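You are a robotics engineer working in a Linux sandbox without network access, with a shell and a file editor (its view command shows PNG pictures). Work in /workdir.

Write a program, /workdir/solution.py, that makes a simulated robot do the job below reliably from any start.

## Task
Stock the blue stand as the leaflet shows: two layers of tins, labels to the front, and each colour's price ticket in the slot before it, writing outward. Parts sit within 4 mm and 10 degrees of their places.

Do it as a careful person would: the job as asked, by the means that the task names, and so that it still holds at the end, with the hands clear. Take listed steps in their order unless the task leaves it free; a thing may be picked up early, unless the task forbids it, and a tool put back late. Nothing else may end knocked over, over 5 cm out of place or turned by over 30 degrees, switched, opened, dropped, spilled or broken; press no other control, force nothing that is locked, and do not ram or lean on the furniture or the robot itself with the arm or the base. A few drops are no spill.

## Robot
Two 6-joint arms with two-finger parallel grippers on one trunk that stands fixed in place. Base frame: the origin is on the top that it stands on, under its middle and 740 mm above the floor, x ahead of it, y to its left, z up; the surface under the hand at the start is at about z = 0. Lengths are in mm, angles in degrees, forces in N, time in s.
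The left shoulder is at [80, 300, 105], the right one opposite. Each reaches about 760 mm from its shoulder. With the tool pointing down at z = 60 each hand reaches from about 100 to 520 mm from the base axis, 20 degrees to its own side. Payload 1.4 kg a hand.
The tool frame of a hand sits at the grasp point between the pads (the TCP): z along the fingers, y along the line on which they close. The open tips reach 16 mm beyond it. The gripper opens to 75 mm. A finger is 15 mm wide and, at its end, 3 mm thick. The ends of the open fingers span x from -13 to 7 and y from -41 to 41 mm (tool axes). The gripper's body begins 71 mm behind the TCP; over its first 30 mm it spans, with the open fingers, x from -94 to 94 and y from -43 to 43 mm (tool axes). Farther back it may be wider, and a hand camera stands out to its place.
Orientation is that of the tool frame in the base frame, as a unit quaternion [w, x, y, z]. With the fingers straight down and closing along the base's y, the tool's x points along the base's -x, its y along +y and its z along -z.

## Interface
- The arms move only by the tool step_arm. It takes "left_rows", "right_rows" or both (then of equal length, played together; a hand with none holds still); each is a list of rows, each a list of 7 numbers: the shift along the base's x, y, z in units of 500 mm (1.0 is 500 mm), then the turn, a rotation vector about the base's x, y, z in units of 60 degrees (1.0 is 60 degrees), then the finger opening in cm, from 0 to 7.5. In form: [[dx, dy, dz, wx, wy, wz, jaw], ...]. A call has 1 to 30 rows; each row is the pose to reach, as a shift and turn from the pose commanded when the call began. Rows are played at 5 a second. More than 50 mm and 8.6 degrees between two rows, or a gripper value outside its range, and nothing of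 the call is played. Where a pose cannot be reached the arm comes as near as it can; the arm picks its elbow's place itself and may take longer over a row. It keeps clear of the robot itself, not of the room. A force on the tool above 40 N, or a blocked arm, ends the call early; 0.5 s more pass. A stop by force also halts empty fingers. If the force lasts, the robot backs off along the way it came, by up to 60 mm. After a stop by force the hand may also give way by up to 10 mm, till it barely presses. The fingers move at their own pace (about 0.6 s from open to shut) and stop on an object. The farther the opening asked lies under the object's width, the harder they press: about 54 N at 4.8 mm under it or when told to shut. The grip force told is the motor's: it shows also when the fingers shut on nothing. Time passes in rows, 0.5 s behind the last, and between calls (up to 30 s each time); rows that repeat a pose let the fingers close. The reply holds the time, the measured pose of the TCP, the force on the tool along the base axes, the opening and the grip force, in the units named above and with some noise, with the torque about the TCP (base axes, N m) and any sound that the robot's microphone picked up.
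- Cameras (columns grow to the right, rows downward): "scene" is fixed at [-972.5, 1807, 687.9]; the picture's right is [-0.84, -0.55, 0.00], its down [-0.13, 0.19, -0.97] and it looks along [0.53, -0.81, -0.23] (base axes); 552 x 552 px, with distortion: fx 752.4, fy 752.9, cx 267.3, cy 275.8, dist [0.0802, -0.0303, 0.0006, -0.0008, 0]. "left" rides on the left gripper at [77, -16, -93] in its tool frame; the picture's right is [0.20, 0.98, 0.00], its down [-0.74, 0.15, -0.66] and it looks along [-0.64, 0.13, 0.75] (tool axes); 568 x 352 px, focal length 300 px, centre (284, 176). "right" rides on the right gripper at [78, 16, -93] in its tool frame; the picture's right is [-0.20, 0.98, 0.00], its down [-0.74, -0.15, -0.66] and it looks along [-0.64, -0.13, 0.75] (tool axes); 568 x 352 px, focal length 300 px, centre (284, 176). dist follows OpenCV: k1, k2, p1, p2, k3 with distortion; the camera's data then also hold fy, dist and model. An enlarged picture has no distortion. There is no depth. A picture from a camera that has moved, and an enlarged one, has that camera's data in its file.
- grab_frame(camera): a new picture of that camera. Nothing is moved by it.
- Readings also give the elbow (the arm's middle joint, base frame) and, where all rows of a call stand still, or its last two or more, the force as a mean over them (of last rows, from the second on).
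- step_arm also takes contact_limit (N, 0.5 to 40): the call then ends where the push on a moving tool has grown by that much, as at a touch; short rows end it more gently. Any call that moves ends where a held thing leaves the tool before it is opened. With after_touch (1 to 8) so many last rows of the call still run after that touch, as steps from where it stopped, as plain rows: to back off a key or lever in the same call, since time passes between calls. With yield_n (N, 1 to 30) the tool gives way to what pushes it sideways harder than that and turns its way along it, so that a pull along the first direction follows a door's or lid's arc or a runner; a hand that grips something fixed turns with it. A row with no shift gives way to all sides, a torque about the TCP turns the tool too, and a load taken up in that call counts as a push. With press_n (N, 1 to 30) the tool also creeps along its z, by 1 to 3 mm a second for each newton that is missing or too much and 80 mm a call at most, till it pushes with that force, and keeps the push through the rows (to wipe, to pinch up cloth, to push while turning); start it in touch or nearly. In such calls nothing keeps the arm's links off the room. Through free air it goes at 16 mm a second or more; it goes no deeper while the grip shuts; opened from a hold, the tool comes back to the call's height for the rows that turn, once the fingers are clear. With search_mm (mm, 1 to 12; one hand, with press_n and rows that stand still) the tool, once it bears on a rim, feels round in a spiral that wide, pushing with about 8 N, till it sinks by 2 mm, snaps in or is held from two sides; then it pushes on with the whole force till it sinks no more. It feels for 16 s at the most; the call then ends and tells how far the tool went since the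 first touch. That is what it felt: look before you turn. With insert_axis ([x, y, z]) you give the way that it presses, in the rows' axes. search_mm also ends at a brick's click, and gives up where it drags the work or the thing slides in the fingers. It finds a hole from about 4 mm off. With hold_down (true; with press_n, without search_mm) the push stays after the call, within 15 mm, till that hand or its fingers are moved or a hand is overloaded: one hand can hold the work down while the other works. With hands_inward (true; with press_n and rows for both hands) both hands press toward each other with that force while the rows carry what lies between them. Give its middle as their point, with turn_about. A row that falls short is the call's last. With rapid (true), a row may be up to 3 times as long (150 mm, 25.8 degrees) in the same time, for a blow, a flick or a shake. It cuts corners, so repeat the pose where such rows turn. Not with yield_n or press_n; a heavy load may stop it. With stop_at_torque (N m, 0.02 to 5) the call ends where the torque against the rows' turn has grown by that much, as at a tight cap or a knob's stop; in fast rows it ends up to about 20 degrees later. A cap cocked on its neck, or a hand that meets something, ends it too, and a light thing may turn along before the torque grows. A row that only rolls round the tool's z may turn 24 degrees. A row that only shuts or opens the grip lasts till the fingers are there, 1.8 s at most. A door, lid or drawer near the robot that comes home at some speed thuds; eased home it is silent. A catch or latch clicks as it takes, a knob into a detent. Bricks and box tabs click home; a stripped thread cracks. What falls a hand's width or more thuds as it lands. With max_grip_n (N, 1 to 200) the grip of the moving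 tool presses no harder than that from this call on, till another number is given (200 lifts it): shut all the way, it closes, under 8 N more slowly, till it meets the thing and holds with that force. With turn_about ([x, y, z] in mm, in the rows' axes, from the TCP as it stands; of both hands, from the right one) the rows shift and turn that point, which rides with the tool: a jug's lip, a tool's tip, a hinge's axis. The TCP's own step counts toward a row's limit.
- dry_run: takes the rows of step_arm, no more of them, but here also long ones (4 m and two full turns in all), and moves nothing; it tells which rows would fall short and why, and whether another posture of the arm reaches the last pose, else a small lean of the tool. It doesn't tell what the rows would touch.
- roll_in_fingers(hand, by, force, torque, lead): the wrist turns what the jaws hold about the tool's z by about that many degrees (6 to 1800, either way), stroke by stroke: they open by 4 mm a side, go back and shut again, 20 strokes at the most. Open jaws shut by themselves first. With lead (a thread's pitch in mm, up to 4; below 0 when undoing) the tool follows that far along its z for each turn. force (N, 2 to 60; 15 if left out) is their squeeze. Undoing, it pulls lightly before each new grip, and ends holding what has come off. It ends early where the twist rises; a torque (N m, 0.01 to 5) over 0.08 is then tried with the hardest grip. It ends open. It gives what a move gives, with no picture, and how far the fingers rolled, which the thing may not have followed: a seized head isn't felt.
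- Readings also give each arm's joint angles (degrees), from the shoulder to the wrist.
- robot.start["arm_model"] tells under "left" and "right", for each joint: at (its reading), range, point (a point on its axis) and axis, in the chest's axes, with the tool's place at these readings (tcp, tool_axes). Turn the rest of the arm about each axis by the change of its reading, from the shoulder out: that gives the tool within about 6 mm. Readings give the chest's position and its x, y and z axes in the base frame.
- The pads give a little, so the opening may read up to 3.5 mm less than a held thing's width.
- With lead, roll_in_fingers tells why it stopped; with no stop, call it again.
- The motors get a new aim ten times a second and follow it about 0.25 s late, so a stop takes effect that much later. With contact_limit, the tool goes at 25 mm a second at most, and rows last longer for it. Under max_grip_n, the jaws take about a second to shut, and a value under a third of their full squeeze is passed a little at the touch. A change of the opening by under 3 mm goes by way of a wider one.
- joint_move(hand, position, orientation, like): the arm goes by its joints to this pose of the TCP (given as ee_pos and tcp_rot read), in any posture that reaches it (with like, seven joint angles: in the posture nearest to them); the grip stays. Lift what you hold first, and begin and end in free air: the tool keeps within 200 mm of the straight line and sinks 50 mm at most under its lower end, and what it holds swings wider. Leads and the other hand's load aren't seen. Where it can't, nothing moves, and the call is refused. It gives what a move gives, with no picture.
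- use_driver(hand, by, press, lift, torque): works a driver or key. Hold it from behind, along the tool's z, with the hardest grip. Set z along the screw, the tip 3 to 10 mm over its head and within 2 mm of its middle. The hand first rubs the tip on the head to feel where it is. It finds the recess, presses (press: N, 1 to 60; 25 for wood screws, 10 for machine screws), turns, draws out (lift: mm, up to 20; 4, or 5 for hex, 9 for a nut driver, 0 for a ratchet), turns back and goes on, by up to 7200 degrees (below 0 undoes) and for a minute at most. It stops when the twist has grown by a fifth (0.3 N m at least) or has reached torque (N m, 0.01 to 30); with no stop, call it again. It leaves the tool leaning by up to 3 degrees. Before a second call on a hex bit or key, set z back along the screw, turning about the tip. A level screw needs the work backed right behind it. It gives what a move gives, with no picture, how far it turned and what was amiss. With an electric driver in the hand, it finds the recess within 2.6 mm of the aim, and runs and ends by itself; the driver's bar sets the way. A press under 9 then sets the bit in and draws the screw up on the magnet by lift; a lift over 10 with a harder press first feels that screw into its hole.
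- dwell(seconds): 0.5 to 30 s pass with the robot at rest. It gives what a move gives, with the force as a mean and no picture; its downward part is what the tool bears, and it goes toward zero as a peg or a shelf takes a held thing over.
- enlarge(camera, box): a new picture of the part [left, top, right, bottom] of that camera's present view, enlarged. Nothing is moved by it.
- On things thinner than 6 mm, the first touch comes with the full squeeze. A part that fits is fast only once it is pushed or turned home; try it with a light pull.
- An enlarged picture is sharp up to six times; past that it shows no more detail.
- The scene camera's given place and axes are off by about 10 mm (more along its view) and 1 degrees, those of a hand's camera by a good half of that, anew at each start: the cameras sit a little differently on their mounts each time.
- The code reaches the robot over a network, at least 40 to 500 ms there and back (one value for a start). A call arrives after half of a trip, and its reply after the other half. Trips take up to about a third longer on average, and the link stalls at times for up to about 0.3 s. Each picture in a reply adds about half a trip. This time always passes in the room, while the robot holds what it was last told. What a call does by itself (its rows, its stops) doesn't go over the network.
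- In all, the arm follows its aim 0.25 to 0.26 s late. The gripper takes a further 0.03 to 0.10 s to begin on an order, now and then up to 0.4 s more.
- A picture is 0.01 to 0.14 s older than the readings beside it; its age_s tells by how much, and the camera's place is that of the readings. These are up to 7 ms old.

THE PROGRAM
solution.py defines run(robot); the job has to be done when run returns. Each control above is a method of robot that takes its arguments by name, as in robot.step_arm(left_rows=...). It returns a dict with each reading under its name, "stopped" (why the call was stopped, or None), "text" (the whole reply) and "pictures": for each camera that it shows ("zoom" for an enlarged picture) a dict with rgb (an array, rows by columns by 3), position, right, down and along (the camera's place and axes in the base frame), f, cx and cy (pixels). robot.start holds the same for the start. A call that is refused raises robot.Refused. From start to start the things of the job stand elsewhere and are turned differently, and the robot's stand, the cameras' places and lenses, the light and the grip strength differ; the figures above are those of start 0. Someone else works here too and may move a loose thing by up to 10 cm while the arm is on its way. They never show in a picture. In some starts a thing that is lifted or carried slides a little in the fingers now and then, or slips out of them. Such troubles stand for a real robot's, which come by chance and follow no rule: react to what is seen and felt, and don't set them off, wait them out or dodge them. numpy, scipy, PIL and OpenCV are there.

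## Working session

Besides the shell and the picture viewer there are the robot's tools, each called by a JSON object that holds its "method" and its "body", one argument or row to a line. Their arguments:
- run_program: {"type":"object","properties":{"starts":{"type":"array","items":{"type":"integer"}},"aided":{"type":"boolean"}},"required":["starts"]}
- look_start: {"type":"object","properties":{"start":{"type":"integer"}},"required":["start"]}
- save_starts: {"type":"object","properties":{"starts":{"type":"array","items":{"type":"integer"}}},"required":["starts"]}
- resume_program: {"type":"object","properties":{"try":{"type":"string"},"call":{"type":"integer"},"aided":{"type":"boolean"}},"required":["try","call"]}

Start 0 reads:
t: 0.0
left_ee_pos: [396.7, 296.3, 112.0]
left_tcp_rot: [-0.011, 0.0, 1.0, -0.003]
left_ft_force: [-0.7, -0.2, 0.1]
left_wrist_torque: [-0.01, -0.01, -0.02]
left_finger_gap: 75.1
left_gripper_force: 0.1
left_joint angles: [0.4, 25.6, 0.0, 76.3, 79.4, 89.6, 0.3]
left_elbow: [196.3, 296.4, 344.7]
right_ee_pos: [399.0, -296.1, 118.8]
right_tcp_rot: [-0.014, 0.006, 1.0, 0.003]
right_ft_force: [0.3, -0.8, 0.6]
right_wrist_torque: [-0.01, 0.0, 0.01]
right_finger_gap: 75.0
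right_gripper_force: 0.1
right_joint angles: [0.4, 26.5, 0.0, 73.5, 81.5, 89.7, 1.1]
right_elbow: [199.6, -300.0, 342.1]
chest position: [0.1, 0.0, 105.1]
chest axes: [[1.0, 0.0, 0.0], [0.0, 1.0, 0.0], [0.0, 0.0, 1.0]]
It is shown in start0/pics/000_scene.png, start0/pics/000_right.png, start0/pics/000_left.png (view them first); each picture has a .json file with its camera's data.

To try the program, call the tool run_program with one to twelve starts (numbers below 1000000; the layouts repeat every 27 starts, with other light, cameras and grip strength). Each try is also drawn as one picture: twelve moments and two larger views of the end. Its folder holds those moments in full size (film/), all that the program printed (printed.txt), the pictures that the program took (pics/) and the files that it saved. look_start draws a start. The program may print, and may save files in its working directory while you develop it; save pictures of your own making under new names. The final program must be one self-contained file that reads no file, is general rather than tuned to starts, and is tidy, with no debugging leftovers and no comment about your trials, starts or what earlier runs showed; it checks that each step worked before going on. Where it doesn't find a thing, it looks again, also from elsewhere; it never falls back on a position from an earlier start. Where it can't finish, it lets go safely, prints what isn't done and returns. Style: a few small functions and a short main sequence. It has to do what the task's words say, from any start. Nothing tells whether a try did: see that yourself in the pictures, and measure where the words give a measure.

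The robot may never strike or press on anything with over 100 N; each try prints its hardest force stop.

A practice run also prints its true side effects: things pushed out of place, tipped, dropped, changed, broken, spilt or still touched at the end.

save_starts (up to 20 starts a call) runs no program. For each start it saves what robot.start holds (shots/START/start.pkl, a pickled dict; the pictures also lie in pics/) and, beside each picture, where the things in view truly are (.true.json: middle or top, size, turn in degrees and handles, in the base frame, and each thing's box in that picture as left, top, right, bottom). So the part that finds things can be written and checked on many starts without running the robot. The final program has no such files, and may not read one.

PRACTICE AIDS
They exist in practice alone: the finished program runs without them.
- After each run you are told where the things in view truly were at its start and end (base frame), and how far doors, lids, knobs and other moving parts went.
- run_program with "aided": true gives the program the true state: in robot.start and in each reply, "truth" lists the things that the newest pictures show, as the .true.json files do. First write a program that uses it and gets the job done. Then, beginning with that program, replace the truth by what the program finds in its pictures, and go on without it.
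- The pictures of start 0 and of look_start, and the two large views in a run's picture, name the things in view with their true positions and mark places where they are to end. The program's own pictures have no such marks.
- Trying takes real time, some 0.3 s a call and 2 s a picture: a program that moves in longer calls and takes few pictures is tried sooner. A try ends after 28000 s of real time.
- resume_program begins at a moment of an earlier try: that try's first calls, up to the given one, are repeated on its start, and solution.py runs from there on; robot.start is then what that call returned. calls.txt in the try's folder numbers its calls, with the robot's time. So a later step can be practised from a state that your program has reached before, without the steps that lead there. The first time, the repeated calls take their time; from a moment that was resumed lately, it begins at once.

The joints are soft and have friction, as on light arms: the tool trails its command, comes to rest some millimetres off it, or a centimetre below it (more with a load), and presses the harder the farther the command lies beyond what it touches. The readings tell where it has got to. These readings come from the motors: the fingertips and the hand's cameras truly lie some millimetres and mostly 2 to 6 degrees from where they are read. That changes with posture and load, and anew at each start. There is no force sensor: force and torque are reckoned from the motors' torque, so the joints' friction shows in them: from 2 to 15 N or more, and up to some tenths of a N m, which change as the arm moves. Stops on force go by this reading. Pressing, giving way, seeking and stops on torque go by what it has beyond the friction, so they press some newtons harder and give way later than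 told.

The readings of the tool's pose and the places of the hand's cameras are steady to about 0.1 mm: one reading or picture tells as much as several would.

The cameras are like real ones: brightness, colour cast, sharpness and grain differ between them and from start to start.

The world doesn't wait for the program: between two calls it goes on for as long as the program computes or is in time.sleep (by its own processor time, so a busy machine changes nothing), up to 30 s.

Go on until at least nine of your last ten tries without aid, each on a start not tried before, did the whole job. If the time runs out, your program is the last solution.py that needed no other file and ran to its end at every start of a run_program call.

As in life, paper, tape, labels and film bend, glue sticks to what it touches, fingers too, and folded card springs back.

```bash
cd /workdir; ls -laR . | head -60; cat start0/pics/*.json
```

```text
.:
total 16
drwxr-xr-x  4 agent agent 4096 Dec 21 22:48 .
drwxr-xr-x 22 root  root  4096 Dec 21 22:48 ..
drwxr-xr-x  2 agent agent 4096 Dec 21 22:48 pics
drwxr-xr-x  3 agent agent 4096 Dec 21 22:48 start0

./pics:
total 8
drwxr-xr-x 2 agent agent 4096 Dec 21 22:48 .
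drwxr-xr-x 4 agent agent 4096 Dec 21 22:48 ..

./start0:
total 12
drwxr-xr-x 3 agent agent 4096 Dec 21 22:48 .
drwxr-xr-x 4 agent agent 4096 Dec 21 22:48 ..
drwxr-xr-x 2 agent agent 4096 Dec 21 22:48 pics

./start0/pics:
total 912
drwxr-xr-x 2 agent agent   4096 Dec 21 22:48 .
drwxr-xr-x 3 agent agent   4096 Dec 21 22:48 ..
-rw-r--r-- 1 agent agent    195 Jan  1  1970 000_left.json
-rw-r--r-- 1 agent agent 270864 Jan  1  1970 000_left.png
-rw-r--r-- 1 agent agent    198 Jan  1  1970 000_right.json
-rw-r--r-- 1 agent agent 257790 Jan  1  1970 000_right.png
-rw-r--r-- 1 agent agent    277 Jan  1  1970 000_scene.json
-rw-r--r-- 1 agent agent 380895 Jan  1  1970 000_scene.png
{"position": [321.5, 279.8, 207.2], "right": [-0.203, 0.9792, -0.0027], "down": [0.7543, 0.1582, 0.6372], "along": [0.6244, 0.1273, -0.7707], "f": 300.4, "cx": 284.0, "cy": 176.0, "age_s": 0.046}{"position": [324.1, -280.3, 214.8], "right": [0.2152, 0.9766, -0.0016], "down": [0.7552, -0.1654, 0.6343], "along": [0.6192, -0.1378, -0.7731], "f": 300.4, "cx": 284.0, "cy": 176.0, "age_s": 0.016}{"position": [-972.5, 1807.0, 687.9], "right": [-0.8377, -0.5461, 0.0], "down": [-0.1265, 0.1941, -0.9728], "along": [0.5312, -0.8149, -0.2317], "f": 752.4, "cx": 267.3, "cy": 275.8, "fy": 752.9, "dist": [0.0802, -0.0303, 0.0006, -0.0008, 0], "model": "radial", "age_s": 0.037}
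```

View /workdir/start0/pics/000_scene.png

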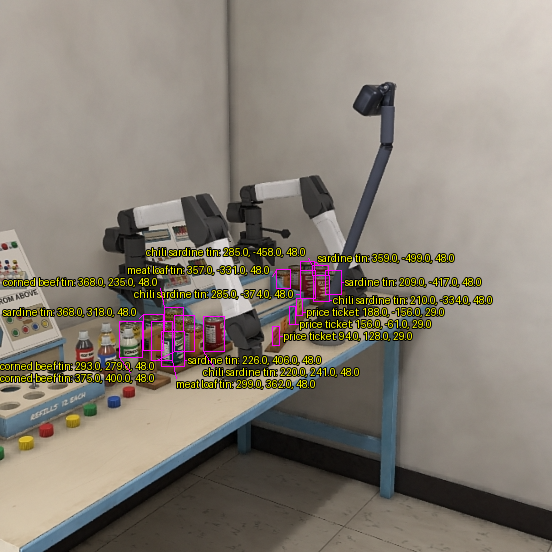

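View /workdir/start0/pics/000_right.png

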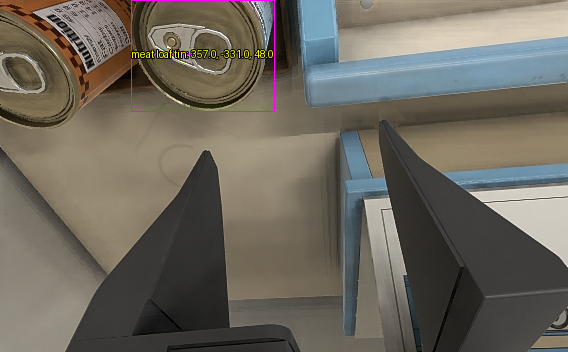

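View /workdir/start0/pics/000_left.png

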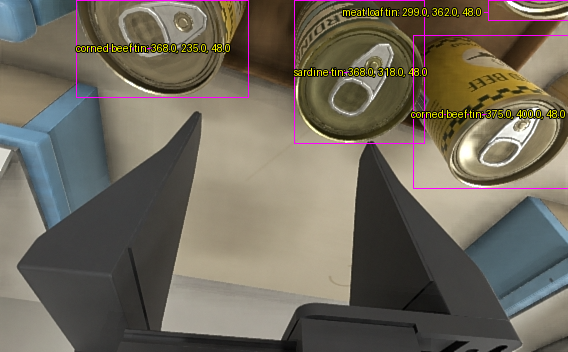

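{"method": "save_starts", "body": {
  "starts": [0,1,2,3,4,5,6,7,8,9,10,11,12,13,14,15,16,17,18,19]
}}

```text
shots/0: start.pkl, pics/000_scene.true.json, pics/000_right.true.json, pics/000_left.true.json
shots/1: start.pkl, pics/000_scene.true.json, pics/000_right.true.json, pics/000_left.true.json
shots/2: start.pkl, pics/000_scene.true.json, pics/000_right.true.json, pics/000_left.true.json
shots/3: start.pkl, pics/000_scene.true.json, pics/000_right.true.json, pics/000_left.true.json
shots/4: start.pkl, pics/000_scene.true.json, pics/000_right.true.json, pics/000_left.true.json
shots/5: start.pkl, pics/000_scene.true.json, pics/000_right.true.json, pics/000_left.true.json
shots/6: start.pkl, pics/000_scene.true.json, pics/000_right.true.json, pics/000_left.true.json
start 7: the simulator could not run this start; take another
shots/8: start.pkl, pics/000_scene.true.json, pics/000_right.true.json, pics/000_left.true.json
shots/9: start.pkl, pics/000_scene.true.json, pics/000_right.true.json, pics/000_left.true.json
shots/10: start.pkl, pics/000_scene.true.json, pics/000_right.true.json, pics/000_left.true.json
shots/11: start.pkl, pics/000_scene.true.json, pics/000_right.true.json, pics/000_left.true.json
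shots/12: start.pkl, pics/000_scene.true.json, pics/000_right.true.json, pics/000_left.true.json
shots/13: start.pkl, pics/000_scene.true.json, pics/000_right.true.json, pics/000_left.true.json
shots/14: start.pkl, pics/000_scene.true.json, pics/000_right.true.json, pics/000_left.true.json
shots/15: start.pkl, pics/000_scene.true.json, pics/000_right.true.json, pics/000_left.true.json
shots/16: start.pkl, pics/000_scene.true.json, pics/000_right.true.json, pics/000_left.true.json
shots/17: start.pkl, pics/000_scene.true.json, pics/000_right.true.json, pics/000_left.true.json
shots/18: start.pkl, pics/000_scene.true.json, pics/000_right.true.json, pics/000_left.true.json
shots/19: start.pkl, pics/000_scene.true.json, pics/000_right.true.json, pics/000_left.true.json
```

{"method": "look_start", "body": {
  "start": 1
}}

```text
t: 0.0
left_ee_pos: [397.0, 296.3, 112.1]
left_tcp_rot: [-0.011, 0.0, 1.0, -0.003]
left_ft_force: [-0.3, -0.2, 0.3]
left_wrist_torque: [0.01, -0.01, -0.01]
left_finger_gap: 75.3
left_gripper_force: 0.0
left_joint angles: [0.4, 25.6, 0.0, 76.3, 79.4, 89.6, 0.4]
left_elbow: [195.8, 298.1, 342.0]
right_ee_pos: [397.6, -296.2, 119.1]
right_tcp_rot: [-0.017, 0.002, 1.0, 0.004]
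right_ft_force: [-0.3, -0.1, 0.1]
right_wrist_torque: [0.01, -0.02, 0.0]
right_finger_gap: 75.0
right_gripper_force: 0.0
right_joint angles: [0.4, 26.6, 0.0, 73.3, 82.0, 89.6, 0.5]
right_elbow: [197.0, -300.6, 342.9]
chest position: [0.1, -0.1, 105.0]
chest axes: [[1.0, 0.0, 0.0], [0.0, 1.0, 0.0], [0.0, 0.0, 1.0]]
pictures: runs/002_start1/pics/000_scene.png, runs/002_start1/pics/000_right.png, runs/002_start1/pics/000_left.png
```

```bash
cd /workdir; for f in shots/0/pics/*.true.json; do echo $f; cat $f; echo; done; python3 -c "
import pickle
d=pickle.load(open('shots/0/start.pkl','rb'))
for k,v in d.items():
    if k!='pictures': print(k, v)
for k,v in d['pictures'].items():
    print(k,{a:(b if a!='rgb' else b.shape) for a,b in v.items()})
"; nproc; free -g; python3 -V; pip list 2>/dev/null
```

```text
shots/0/pics/000_left.true.json
{"time_s": 0.0, "things": [{"name": "sardine tin", "centre": [209.0, -417.0, 48.0], "size": [54.0, 54.0, 88.0], "yaw": -124.0, "tilt": 0, "foot_top_z": [4.0, 91.0]}, {"name": "sardine tin", "centre": [226.0, 406.0, 48.0], "size": [54.0, 54.0, 88.0], "yaw": -68.0, "tilt": 0, "foot_top_z": [4.0, 91.0]}, {"name": "sardine tin", "centre": [359.0, -499.0, 48.0], "size": [54.0, 54.0, 88.0], "yaw": -111.0, "tilt": 0, "foot_top_z": [4.0, 91.0]}, {"name": "sardine tin", "centre": [368.0, 318.0, 48.0], "size": [54.0, 54.0, 88.0], "yaw": -32.0, "tilt": 0, "foot_top_z": [4.0, 91.0], "box": [294, 0, 424, 143]}, {"name": "price ticket", "centre": [156.0, -61.0, 29.0], "size": [66.0, 3.0, 46.0], "yaw": -72.0, "tilt": 0, "foot_top_z": [6.0, 52.0]}, {"name": "chili sardine tin", "centre": [285.0, -374.0, 48.0], "size": [54.0, 54.0, 88.0], "yaw": -112.0, "tilt": 0, "foot_top_z": [4.0, 91.0]}, {"name": "chili sardine tin", "centre": [210.0, -334.0, 48.0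], "size": [54.0, 54.0, 88.0], "yaw": -117.0, "tilt": 0, "foot_top_z": [4.0, 91.0]}, {"name": "chili sardine tin", "centre": [285.0, -458.0, 48.0], "size": [54.0, 54.0, 88.0], "yaw": -20.0, "tilt": 0, "foot_top_z": [4.0, 91.0]}, {"name": "chili sardine tin", "centre": [220.0, 241.0, 48.0], "size": [54.0, 54.0, 88.0], "yaw": -45.0, "tilt": 0, "foot_top_z": [4.0, 91.0]}, {"name": "price ticket", "centre": [94.0, 128.0, 29.0], "size": [66.0, 3.0, 46.0], "yaw": -72.0, "tilt": 0, "foot_top_z": [6.0, 52.0]}, {"name": "corned beef tin", "centre": [368.0, 235.0, 48.0], "size": [54.0, 54.0, 88.0], "yaw": -151.0, "tilt": 0, "foot_top_z": [4.0, 91.0], "box": [76, 0, 248, 97]}, {"name": "corned beef tin", "centre": [293.0, 279.0, 48.0], "size": [54.0, 54.0, 88.0], "yaw": -100.0, "tilt": 0, "foot_top_z": [4.0, 91.0]}, {"name": "corned beef tin", "centre": [375.0, 400.0, 48.0], "size": [54.0, 54.0, 88.0], "yaw": -86.0, "tilt": 0, "foot_top_z": [4.0, 91.0], "box": [413, 35, 568, 188]}, {"name": "price ticket", "centre": [188.0, -156.0, 29.0], "size": [66.0, 3.0, 46.0], "yaw": -72.0, "tilt": 0, "foot_top_z": [6.0, 52.0]}, {"name": "meat loaf tin", "centre": [357.0, -331.0, 48.0], "size": [54.0, 54.0, 88.0], "yaw": -56.0, "tilt": 0, "foot_top_z": [4.0, 91.0]}, {"name": "meat loaf tin", "centre": [299.0, 362.0, 48.0], "size": [54.0, 54.0, 88.0], "yaw": -107.0, "tilt": 0, "foot_top_z": [4.0, 91.0], "box": [488, 0, 568, 20]}]}
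shots/0/pics/000_right.true.json
{"time_s": 0.0, "things": [{"name": "sardine tin", "centre": [209.0, -417.0, 48.0], "size": [54.0, 54.0, 88.0], "yaw": -124.0, "tilt": 0, "foot_top_z": [4.0, 91.0]}, {"name": "sardine tin", "centre": [226.0, 406.0, 48.0], "size": [54.0, 54.0, 88.0], "yaw": -68.0, "tilt": 0, "foot_top_z": [4.0, 91.0]}, {"name": "sardine tin", "centre": [359.0, -499.0, 48.0], "size": [54.0, 54.0, 88.0], "yaw": -111.0, "tilt": 0, "foot_top_z": [4.0, 91.0]}, {"name": "sardine tin", "centre": [368.0, 318.0, 48.0], "size": [54.0, 54.0, 88.0], "yaw": -32.0, "tilt": 0, "foot_top_z": [4.0, 91.0]}, {"name": "price ticket", "centre": [156.0, -61.0, 29.0], "size": [66.0, 3.0, 46.0], "yaw": -72.0, "tilt": 0, "foot_top_z": [6.0, 52.0]}, {"name": "chili sardine tin", "centre": [285.0, -374.0, 48.0], "size": [54.0, 54.0, 88.0], "yaw": -112.0, "tilt": 0, "foot_top_z": [4.0, 91.0]}, {"name": "chili sardine tin", "centre": [210.0, -334.0, 48.0], "size": [54.0, 54.0, 88.0], "yaw": -117.0, "tilt": 0, "foot_top_z": [4.0, 91.0]}, {"name": "chili sardine tin", "centre": [285.0, -458.0, 48.0], "size": [54.0, 54.0, 88.0], "yaw": -20.0, "tilt": 0, "foot_top_z": [4.0, 91.0]}, {"name": "chili sardine tin", "centre": [220.0, 241.0, 48.0], "size": [54.0, 54.0, 88.0], "yaw": -45.0, "tilt": 0, "foot_top_z": [4.0, 91.0]}, {"name": "price ticket", "centre": [94.0, 128.0, 29.0], "size": [66.0, 3.0, 46.0], "yaw": -72.0, "tilt": 0, "foot_top_z": [6.0, 52.0]}, {"name": "corned beef tin", "centre": [368.0, 235.0, 48.0], "size": [54.0, 54.0, 88.0], "yaw": -151.0, "tilt": 0, "foot_top_z": [4.0, 91.0]}, {"name": "corned beef tin", "centre": [293.0, 279.0, 48.0], "size": [54.0, 54.0, 88.0], "yaw": -100.0, "tilt": 0, "foot_top_z": [4.0, 91.0]}, {"name": "corned beef tin", "centre": [375.0, 400.0, 48.0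], "size": [54.0, 54.0, 88.0], "yaw": -86.0, "tilt": 0, "foot_top_z": [4.0, 91.0]}, {"name": "price ticket", "centre": [188.0, -156.0, 29.0], "size": [66.0, 3.0, 46.0], "yaw": -72.0, "tilt": 0, "foot_top_z": [6.0, 52.0]}, {"name": "meat loaf tin", "centre": [357.0, -331.0, 48.0], "size": [54.0, 54.0, 88.0], "yaw": -56.0, "tilt": 0, "foot_top_z": [4.0, 91.0], "box": [131, 0, 274, 111]}, {"name": "meat loaf tin", "centre": [299.0, 362.0, 48.0], "size": [54.0, 54.0, 88.0], "yaw": -107.0, "tilt": 0, "foot_top_z": [4.0, 91.0]}]}
shots/0/pics/000_scene.true.json
{"time_s": 0.0, "things": [{"name": "sardine tin", "centre": [209.0, -417.0, 48.0], "size": [54.0, 54.0, 88.0], "yaw": -124.0, "tilt": 0, "foot_top_z": [4.0, 91.0], "box": [325, 270, 341, 294]}, {"name": "sardine tin", "centre": [226.0, 406.0, 48.0], "size": [54.0, 54.0, 88.0], "yaw": -68.0, "tilt": 0, "foot_top_z": [4.0, 91.0], "box": [161, 331, 184, 366]}, {"name": "sardine tin", "centre": [359.0, -499.0, 48.0], "size": [54.0, 54.0, 88.0], "yaw": -111.0, "tilt": 0, "foot_top_z": [4.0, 91.0], "box": [300, 261, 314, 270]}, {"name": "sardine tin", "centre": [368.0, 318.0, 48.0], "size": [54.0, 54.0, 88.0], "yaw": -32.0, "tilt": 0, "foot_top_z": [4.0, 91.0], "box": [143, 314, 163, 350]}, {"name": "price ticket", "centre": [156.0, -61.0, 29.0], "size": [66.0, 3.0, 46.0], "yaw": -72.0, "tilt": 0, "foot_top_z": [6.0, 52.0], "box": [289, 306, 295, 324]}, {"name": "chili sardine tin", "centre": [285.0, -374.0, 48.0], "size": [54.0, 54.0, 88.0], "yaw": -112.0, "tilt": 0, "foot_top_z": [4.0, 91.0], "box": [300, 270, 315, 298]}, {"name": "chili sardine tin", "centre": [210.0, -334.0, 48.0], "size": [54.0, 54.0, 88.0], "yaw": -117.0, "tilt": 0, "foot_top_z": [4.0, 91.0], "box": [313, 275, 329, 301]}, {"name": "chili sardine tin",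 "centre": [285.0, -458.0, 48.0], "size": [54.0, 54.0, 88.0], "yaw": -20.0, "tilt": 0, "foot_top_z": [4.0, 91.0], "box": [312, 265, 328, 275]}, {"name": "chili sardine tin", "centre": [220.0, 241.0, 48.0], "size": [54.0, 54.0, 88.0], "yaw": -45.0, "tilt": 0, "foot_top_z": [4.0, 91.0], "box": [203, 316, 224, 351]}, {"name": "price ticket", "centre": [94.0, 128.0, 29.0], "size": [66.0, 3.0, 46.0], "yaw": -72.0, "tilt": 0, "foot_top_z": [6.0, 52.0], "box": [272, 326, 279, 345]}, {"name": "corned beef tin", "centre": [368.0, 235.0, 48.0], "size": [54.0, 54.0, 88.0], "yaw": -151.0, "tilt": 0, "foot_top_z": [4.0, 91.0], "box": [164, 307, 183, 331]}, {"name": "corned beef tin", "centre": [293.0, 279.0, 48.0], "size": [54.0, 54.0, 88.0], "yaw": -100.0, "tilt": 0, "foot_top_z": [4.0, 91.0], "box": [174, 315, 194, 351]}, {"name": "corned beef tin", "centre": [375.0, 400.0, 48.0], "size": [54.0, 54.0, 88.0], "yaw": -86.0, "tilt": 0, "foot_top_z": [4.0, 91.0], "box": [119, 321, 142, 357]}, {"name": "price ticket", "centre": [188.0, -156.0, 29.0], "size": [66.0, 3.0, 46.0], "yaw": -72.0, "tilt": 0, "foot_top_z": [6.0, 52.0], "box": [296, 298, 302, 315]}, {"name": "meat loaf tin", "centre": [357.0, -331.0, 48.0], "size": [54.0, 54.0, 88.0], "yaw": -56.0, "tilt": 0, "foot_top_z": [4.0, 91.0], "box": [276, 269, 290, 288]}, {"name": "meat loaf tin", "centre": [299.0, 362.0, 48.0], "size": [54.0, 54.0, 88.0], "yaw": -107.0, "tilt": 0, "foot_top_z": [4.0, 91.0], "box": [151, 321, 172, 360]}]}
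stopped None
text t: 0.0
left_ee_pos: [396.7, 296.3, 112.0]
left_tcp_rot: [-0.011, 0.0, 1.0, -0.003]
left_ft_force: [-0.7, -0.2, 0.1]
left_wrist_torque: [-0.01, -0.01, -0.02]
left_finger_gap: 75.1
left_gripper_force: 0.1
left_joint angles: [0.4, 25.6, 0.0, 76.3, 79.4, 89.6, 0.3]
left_elbow: [196.3, 296.4, 344.7]
right_ee_pos: [399.0, -296.1, 118.8]
right_tcp_rot: [-0.014, 0.006, 1.0, 0.003]
right_ft_force: [0.3, -0.8, 0.6]
right_wrist_torque: [-0.01, 0.0, 0.01]
right_finger_gap: 75.0
right_gripper_force: 0.1
right_joint angles: [0.4, 26.5, 0.0, 73.5, 81.5, 89.7, 1.1]
right_elbow: [199.6, -300.0, 342.1]
chest position: [0.1, 0.0, 105.1]
chest axes: [[1.0, 0.0, 0.0], [0.0, 1.0, 0.0], [0.0, 0.0, 1.0]]
t 0.0
left_ee_pos [396.7, 296.3, 112.0]
left_tcp_rot [-0.011, 0.0, 1.0, -0.003]
left_ft_force [-0.7, -0.2, 0.1]
left_wrist_torque [-0.01, -0.01, -0.02]
left_finger_gap 75.1
left_gripper_force 0.1
left_joint angles [0.4, 25.6, 0.0, 76.3, 79.4, 89.6, 0.3]
left_elbow [196.3, 296.4, 344.7]
right_ee_pos [399.0, -296.1, 118.8]
right_tcp_rot [-0.014, 0.006, 1.0, 0.003]
right_ft_force [0.3, -0.8, 0.6]
right_wrist_torque [-0.01, 0.0, 0.01]
right_finger_gap 75.0
right_gripper_force 0.1
right_joint angles [0.4, 26.5, 0.0, 73.5, 81.5, 89.7, 1.1]
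right_elbow [199.6, -300.0, 342.1]
chest position [0.1, 0.0, 105.1]
chest axes [[1.0, 0.0, 0.0], [0.0, 1.0, 0.0], [0.0, 0.0, 1.0]]
arm_model {'left': {'at': [0.38, 25.58, 0.0, 76.31, 79.41, 89.57, 0.35], 'range': [[-148.0, 173.0], [-88.0, 118.0], [0.0, 0.0], [2.0, 175.0], [-88.0, 88.0], [2.0, 178.0], [-118.0, 118.0]], 'point': [[60.0, 300.0, -40.9], [80.0, 299.8, 0.0], [80.0, 299.8, 0.0], [194.0, 299.1, 238.2], [446.1, 297.4, 246.4], [483.9, 297.2, 171.5], [443.6, 297.2, 137.1]], 'axis': [[0.0, 0.0, -1.0], [0.0067, 1.0, 0.0], [0.0, 0.0, 0.0], [0.0067, 1.0, 0.0], [0.0067, 1.0, 0.0], [0.9997, -0.0067, -0.0228], [0.0228, 0.0074, 0.9997]], 'slides': [False, False, False, False, False, False, False], 'tcp': [396.6, 296.2, 7.1], 'tool_axes': [[-0.9997, 0.0006, 0.0228], [0.0005, 1.0, -0.0074], [-0.0228, -0.0074, -0.9997]]}, 'right': {'at': [0.36, 26.5, 0.0, 73.5, 81.55, 89.7, 1.1], 'range': [[-148.0, 173.0], [-88.0, 118.0], [0.0, 0.0], [2.0, 175.0], [-88.0, 88.0], [2.0, 178.0], [-118.0, 118.0]], 'point': [[60.0, -300.0, -40.9], [80.0, -299.9, 0.0], [80.0, -299.9, 0.0], [197.8, -299.1, 236.3], [449.5, -297.5, 252.8], [487.0, -297.3, 177.8], [446.5, -297.4, 143.5]], 'axis': [[0.0, 0.0, 1.0], [-0.0062, 1.0, 0.0], [0.0, 0.0, 0.0], [-0.0062, 1.0, 0.0], [-0.0062, 1.0, 0.0], [-0.9996, -0.0062, 0.0271], [-0.0271, 0.005, -0.9996]], 'slides': [False, False, False, False, False, False, False], 'tcp': [399.0, -296.2, 13.8], 'tool_axes': [[-0.9995, 0.013, 0.0272], [0.0131, 0.9999, 0.0047], [-0.0271, 0.005, -0.9996]]}}
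scene {'position': array([-972.5, 1807. ,  687.9]), 'right': array([-0.8377, -0.5461,  0.    ]), 'down': array([-0.1265,  0.1941, -0.9728]), 'along': array([ 0.5312, -0.8149, -0.2317]), 'f': 752.4, 'cx': 267.3, 'cy': 275.8, 'fy': 752.9, 'dist': array([ 0.0802, -0.0303,  0.0006, -0.0008,  0.    ]), 'model': 'radial', 'age_s': 0.037, 'rgb': (552, 552, 3)}
right {'position': array([ 324.1, -280.3,  214.8]), 'right': array([ 0.2152,  0.9766, -0.0016]), 'down': array([ 0.7552, -0.1654,  0.6343]), 'along': array([ 0.6192, -0.1378, -0.7731]), 'f': 300.4, 'cx': 284.0, 'cy': 176.0, 'age_s': 0.016, 'rgb': (352, 568, 3)}
left {'position': array([321.5, 279.8, 207.2]), 'right': array([-0.203 ,  0.9792, -0.0027]), 'down': array([0.7543, 0.1582, 0.6372]), 'along': array([ 0.6244,  0.1273, -0.7707]), 'f': 300.4, 'cx': 284.0, 'cy': 176.0, 'age_s': 0.046, 'rgb': (352, 568, 3)}
2
               total        used        free      shared  buff/cache   available
Mem:               3           0           3           0           0           3
Swap:              0           0           0
Python 3.13.15
```

View /workdir/runs/002_start1/pics/000_scene.png

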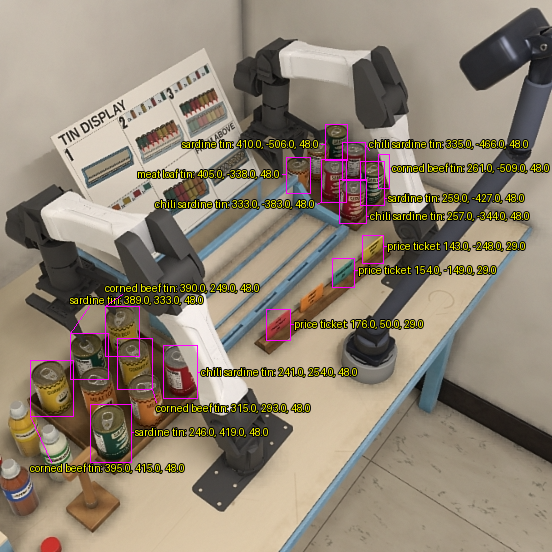

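```bash
cd /workdir; mkdir -p dev; cat > dev/mont.py <<'E'
import pickle,glob,numpy as np,cv2,os
from PIL import Image
ss=sorted(int(s) for s in os.listdir('shots'))
ims=[]
for s in ss:
    d=pickle.load(open(f'shots/{s}/start.pkl','rb'))
    p=d['pictures']['scene']
    print(s,p['position'],p['along'],p['f'],p['rgb'].shape, d['left_ee_pos'],d['right_ee_pos'],d['chest position'], d['pictures']['left']['f'],d['pictures']['left']['rgb'].shape)
    im=cv2.resize(p['rgb'],(552,552)).copy(); cv2.putText(im,str(s),(5,30),0,1,(255,0,0),2)
    ims.append(im)
while len(ims)%6: ims.append(np.zeros_like(ims[0]))
for k in range(len(ims)//6):
    a=ims[6*k:6*k+6]
    Image.fromarray(np.vstack([np.hstack(a[:3]),np.hstack(a[3:])])).save(f'dev/m{k}.png')
E
python3 dev/mont.py; python3 -c "import cv2,scipy,numpy,PIL;print(cv2.__version__,scipy.__version__,numpy.__version__,PIL.__version__)"
```

```text
0 [-972.5 1807.   687.9] [ 0.5312 -0.8149 -0.2317] 752.4 (552, 552, 3) [396.7, 296.3, 112.0] [399.0, -296.1, 118.8] [0.1, 0.0, 105.1] 300.4 (352, 568, 3)
1 [-396.8  818.9 1097.5] [ 0.4395 -0.5707 -0.6937] 735.3 (552, 552, 3) [397.0, 296.3, 112.1] [397.6, -296.2, 119.1] [0.1, -0.1, 105.0] 300.4 (352, 568, 3)
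2 [-82.5 -22.7 622.4] [ 0.5514 -0.1614 -0.8185] 274.7 (552, 552, 3) [399.2, 296.5, 111.1] [398.6, -296.1, 118.3] [-0.2, 0.0, 105.0] 300.4 (352, 568, 3)
3 [-476.9  700.2  585.5] [ 0.6981 -0.5823 -0.4165] 460.1 (552, 552, 3) [399.3, 296.4, 114.7] [396.8, -296.9, 120.2] [-0.2, 0.1, 105.1] 300.4 (352, 568, 3)
4 [ -52.1 -247.8 1175.9] [ 0.2748  0.127  -0.9531] 503.7 (552, 552, 3) [399.9, 296.2, 111.5] [398.8, -296.4, 118.6] [0.0, -0.2, 105.0] 300.4 (352, 568, 3)
5 [-1298.3  1665.5   738. ] [ 0.6734 -0.697  -0.2463] 752.4 (552, 552, 3) [399.5, 295.9, 112.3] [398.2, -296.8, 119.0] [-0.1, -0.2, 105.0] 300.4 (352, 568, 3)
6 [-87.9 -19.7 616. ] [ 0.4881 -0.1333 -0.8625] 246.3 (552, 552, 3) [397.7, 297.3, 112.9] [398.0, -296.6, 119.8] [-0.1, -0.0, 104.9] 300.4 (352, 568, 3)
8 [-84.5 -20.1 619.4] [ 0.5252 -0.1401 -0.8394] 264.0 (552, 552, 3) [397.8, 296.0, 129.9] [398.1, -297.1, 125.9] [-0.0, 0.1, 105.0] 300.4 (352, 568, 3)
9 [-356.   613.7  574. ] [ 0.6029 -0.6789 -0.4191] 510.7 (552, 552, 3) [397.2, 296.6, 115.1] [229.4, -504.6, 121.2] [0.2, 0.0, 105.1] 300.4 (352, 568, 3)
10 [-147.7 -399.2 1445.6] [ 0.2475  0.2059 -0.9468] 698.3 (552, 552, 3) [398.0, 296.2, 111.7] [398.0, -297.2, 119.0] [-0.0, 0.1, 105.2] 300.4 (352, 568, 3)
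11 [-490.9  576.1  610. ] [ 0.7026 -0.5572 -0.4425] 444.4 (552, 552, 3) [398.6, 296.7, 112.8] [398.7, -296.7, 119.2] [0.1, -0.1, 105.0] 300.4 (352, 568, 3)
12 [-696.   852.7 1319.2] [ 0.5065 -0.5421 -0.6705] 752.4 (552, 552, 3) [399.2, 297.0, 112.0] [398.8, -296.3, 119.9] [-0.0, -0.2, 105.2] 300.4 (352, 568, 3)
13 [-129.1 -227.  1133.4] [ 0.3245  0.0871 -0.9419] 517.5 (552, 552, 3) [399.2, 296.9, 113.6] [398.6, -296.3, 119.0] [0.2, 0.0, 105.0] 300.4 (352, 568, 3)
14 [-322.3  732.   432.9] [ 0.6135 -0.7388 -0.2788] 430.0 (552, 552, 3) [399.7, 296.4, 111.1] [398.2, -296.4, 119.6] [0.1, -0.1, 104.9] 300.4 (352, 568, 3)
15 [-82.9 -20.5 621.1] [ 0.5431 -0.1441 -0.8272] 247.6 (552, 552, 3) [398.2, 296.6, 113.1] [398.4, -296.5, 119.8] [0.1, -0.1, 104.9] 300.4 (352, 568, 3)
16 [  -5.2   30.7 1179.4] [ 0.2111 -0.1666 -0.9632] 507.2 (552, 552, 3) [398.6, 296.6, 123.6] [229.0, -505.5, 124.4] [0.0, 0.2, 104.9] 300.4 (352, 568, 3)
17 [-294.8  747.4  507. ] [ 0.5435 -0.7451 -0.3865] 475.0 (552, 552, 3) [399.0, 296.6, 111.9] [295.5, -430.4, 117.4] [0.1, 0.0, 105.0] 300.4 (352, 568, 3)
18 [-504.9  964.3  519.1] [ 0.587  -0.7644 -0.2666] 625.3 (552, 552, 3) [397.9, 296.5, 118.4] [398.1, -296.3, 119.1] [-0.1, -0.0, 105.0] 300.4 (352, 568, 3)
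19 [-1814.6  1853.9   869.1] [ 0.7088 -0.6628 -0.2416] 752.4 (552, 552, 3) [397.1, 296.6, 114.2] [298.3, -425.8, 120.0] [0.0, 0.1, 105.1] 300.4 (352, 568, 3)
4.12.0 1.16.1 2.3.5 12.3.0
```

{"method": "save_starts", "body": {
  "starts": [20,21,22,23,24,25,26,34]
}}

```text
shots/20: start.pkl, pics/000_scene.true.json, pics/000_right.true.json, pics/000_left.true.json
shots/21: start.pkl, pics/000_scene.true.json, pics/000_right.true.json, pics/000_left.true.json
shots/22: start.pkl, pics/000_scene.true.json, pics/000_right.true.json, pics/000_left.true.json
shots/23: start.pkl, pics/000_scene.true.json, pics/000_right.true.json, pics/000_left.true.json
shots/24: start.pkl, pics/000_scene.true.json, pics/000_right.true.json, pics/000_left.true.json
shots/25: start.pkl, pics/000_scene.true.json, pics/000_right.true.json, pics/000_left.true.json
shots/26: start.pkl, pics/000_scene.true.json, pics/000_right.true.json, pics/000_left.true.json
shots/34: start.pkl, pics/000_scene.true.json, pics/000_right.true.json, pics/000_left.true.json
```

```bash
cd /workdir; python3 dev/mont.py | tail -9
```

```text
19 [-1814.6  1853.9   869.1] [ 0.7088 -0.6628 -0.2416] 752.4 (552, 552, 3) [397.1, 296.6, 114.2] [298.3, -425.8, 120.0] [0.0, 0.1, 105.1] 300.4 (352, 568, 3)
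20 [-90.5 -20.3 613.8] [ 0.461  -0.1343 -0.8772] 247.9 (552, 552, 3) [397.6, 296.4, 112.4] [397.9, -296.2, 119.3] [-0.1, -0.0, 105.1] 300.4 (352, 568, 3)
21 [-483.3  623.5  478.6] [ 0.709  -0.623  -0.3305] 451.8 (552, 552, 3) [397.9, 296.7, 102.3] [292.9, -430.4, 115.6] [-0.1, -0.0, 105.0] 300.4 (352, 568, 3)
22 [ -2.7 684.4 812.6] [ 0.2522 -0.6677 -0.7004] 527.2 (552, 552, 3) [400.0, 295.9, 111.2] [399.8, -296.0, 130.3] [-0.0, 0.1, 105.0] 300.4 (352, 568, 3)
23 [   1.7 -270.6 1165.1] [ 0.1804  0.0999 -0.9785] 525.2 (552, 552, 3) [396.9, 296.5, 110.8] [398.6, -296.3, 117.4] [-0.1, 0.0, 105.1] 300.4 (352, 568, 3)
24 [-94.  -18.2 610.4] [ 0.4219 -0.1162 -0.8992] 269.0 (552, 552, 3) [393.2, 296.4, 113.4] [398.4, -297.1, 118.9] [-0.1, -0.1, 105.1] 300.4 (352, 568, 3)
25 [-658.6 1072.   571.9] [ 0.6467 -0.7005 -0.3019] 701.4 (552, 552, 3) [398.2, 296.1, 113.6] [397.3, -296.7, 120.4] [0.0, 0.2, 105.0] 300.4 (352, 568, 3)
26 [-323.4  851.9 1036.6] [ 0.3797 -0.6227 -0.6842] 751.4 (552, 552, 3) [392.4, 296.0, 113.5] [398.9, -296.0, 118.9] [-0.1, -0.1, 104.8] 300.4 (352, 568, 3)
34 [-542.1  814.1  481.4] [ 0.7397 -0.6113 -0.2813] 517.6 (552, 552, 3) [195.5, 627.6, 110.6] [398.5, -296.6, 119.1] [0.0, -0.0, 105.1] 300.4 (352, 568, 3)
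```

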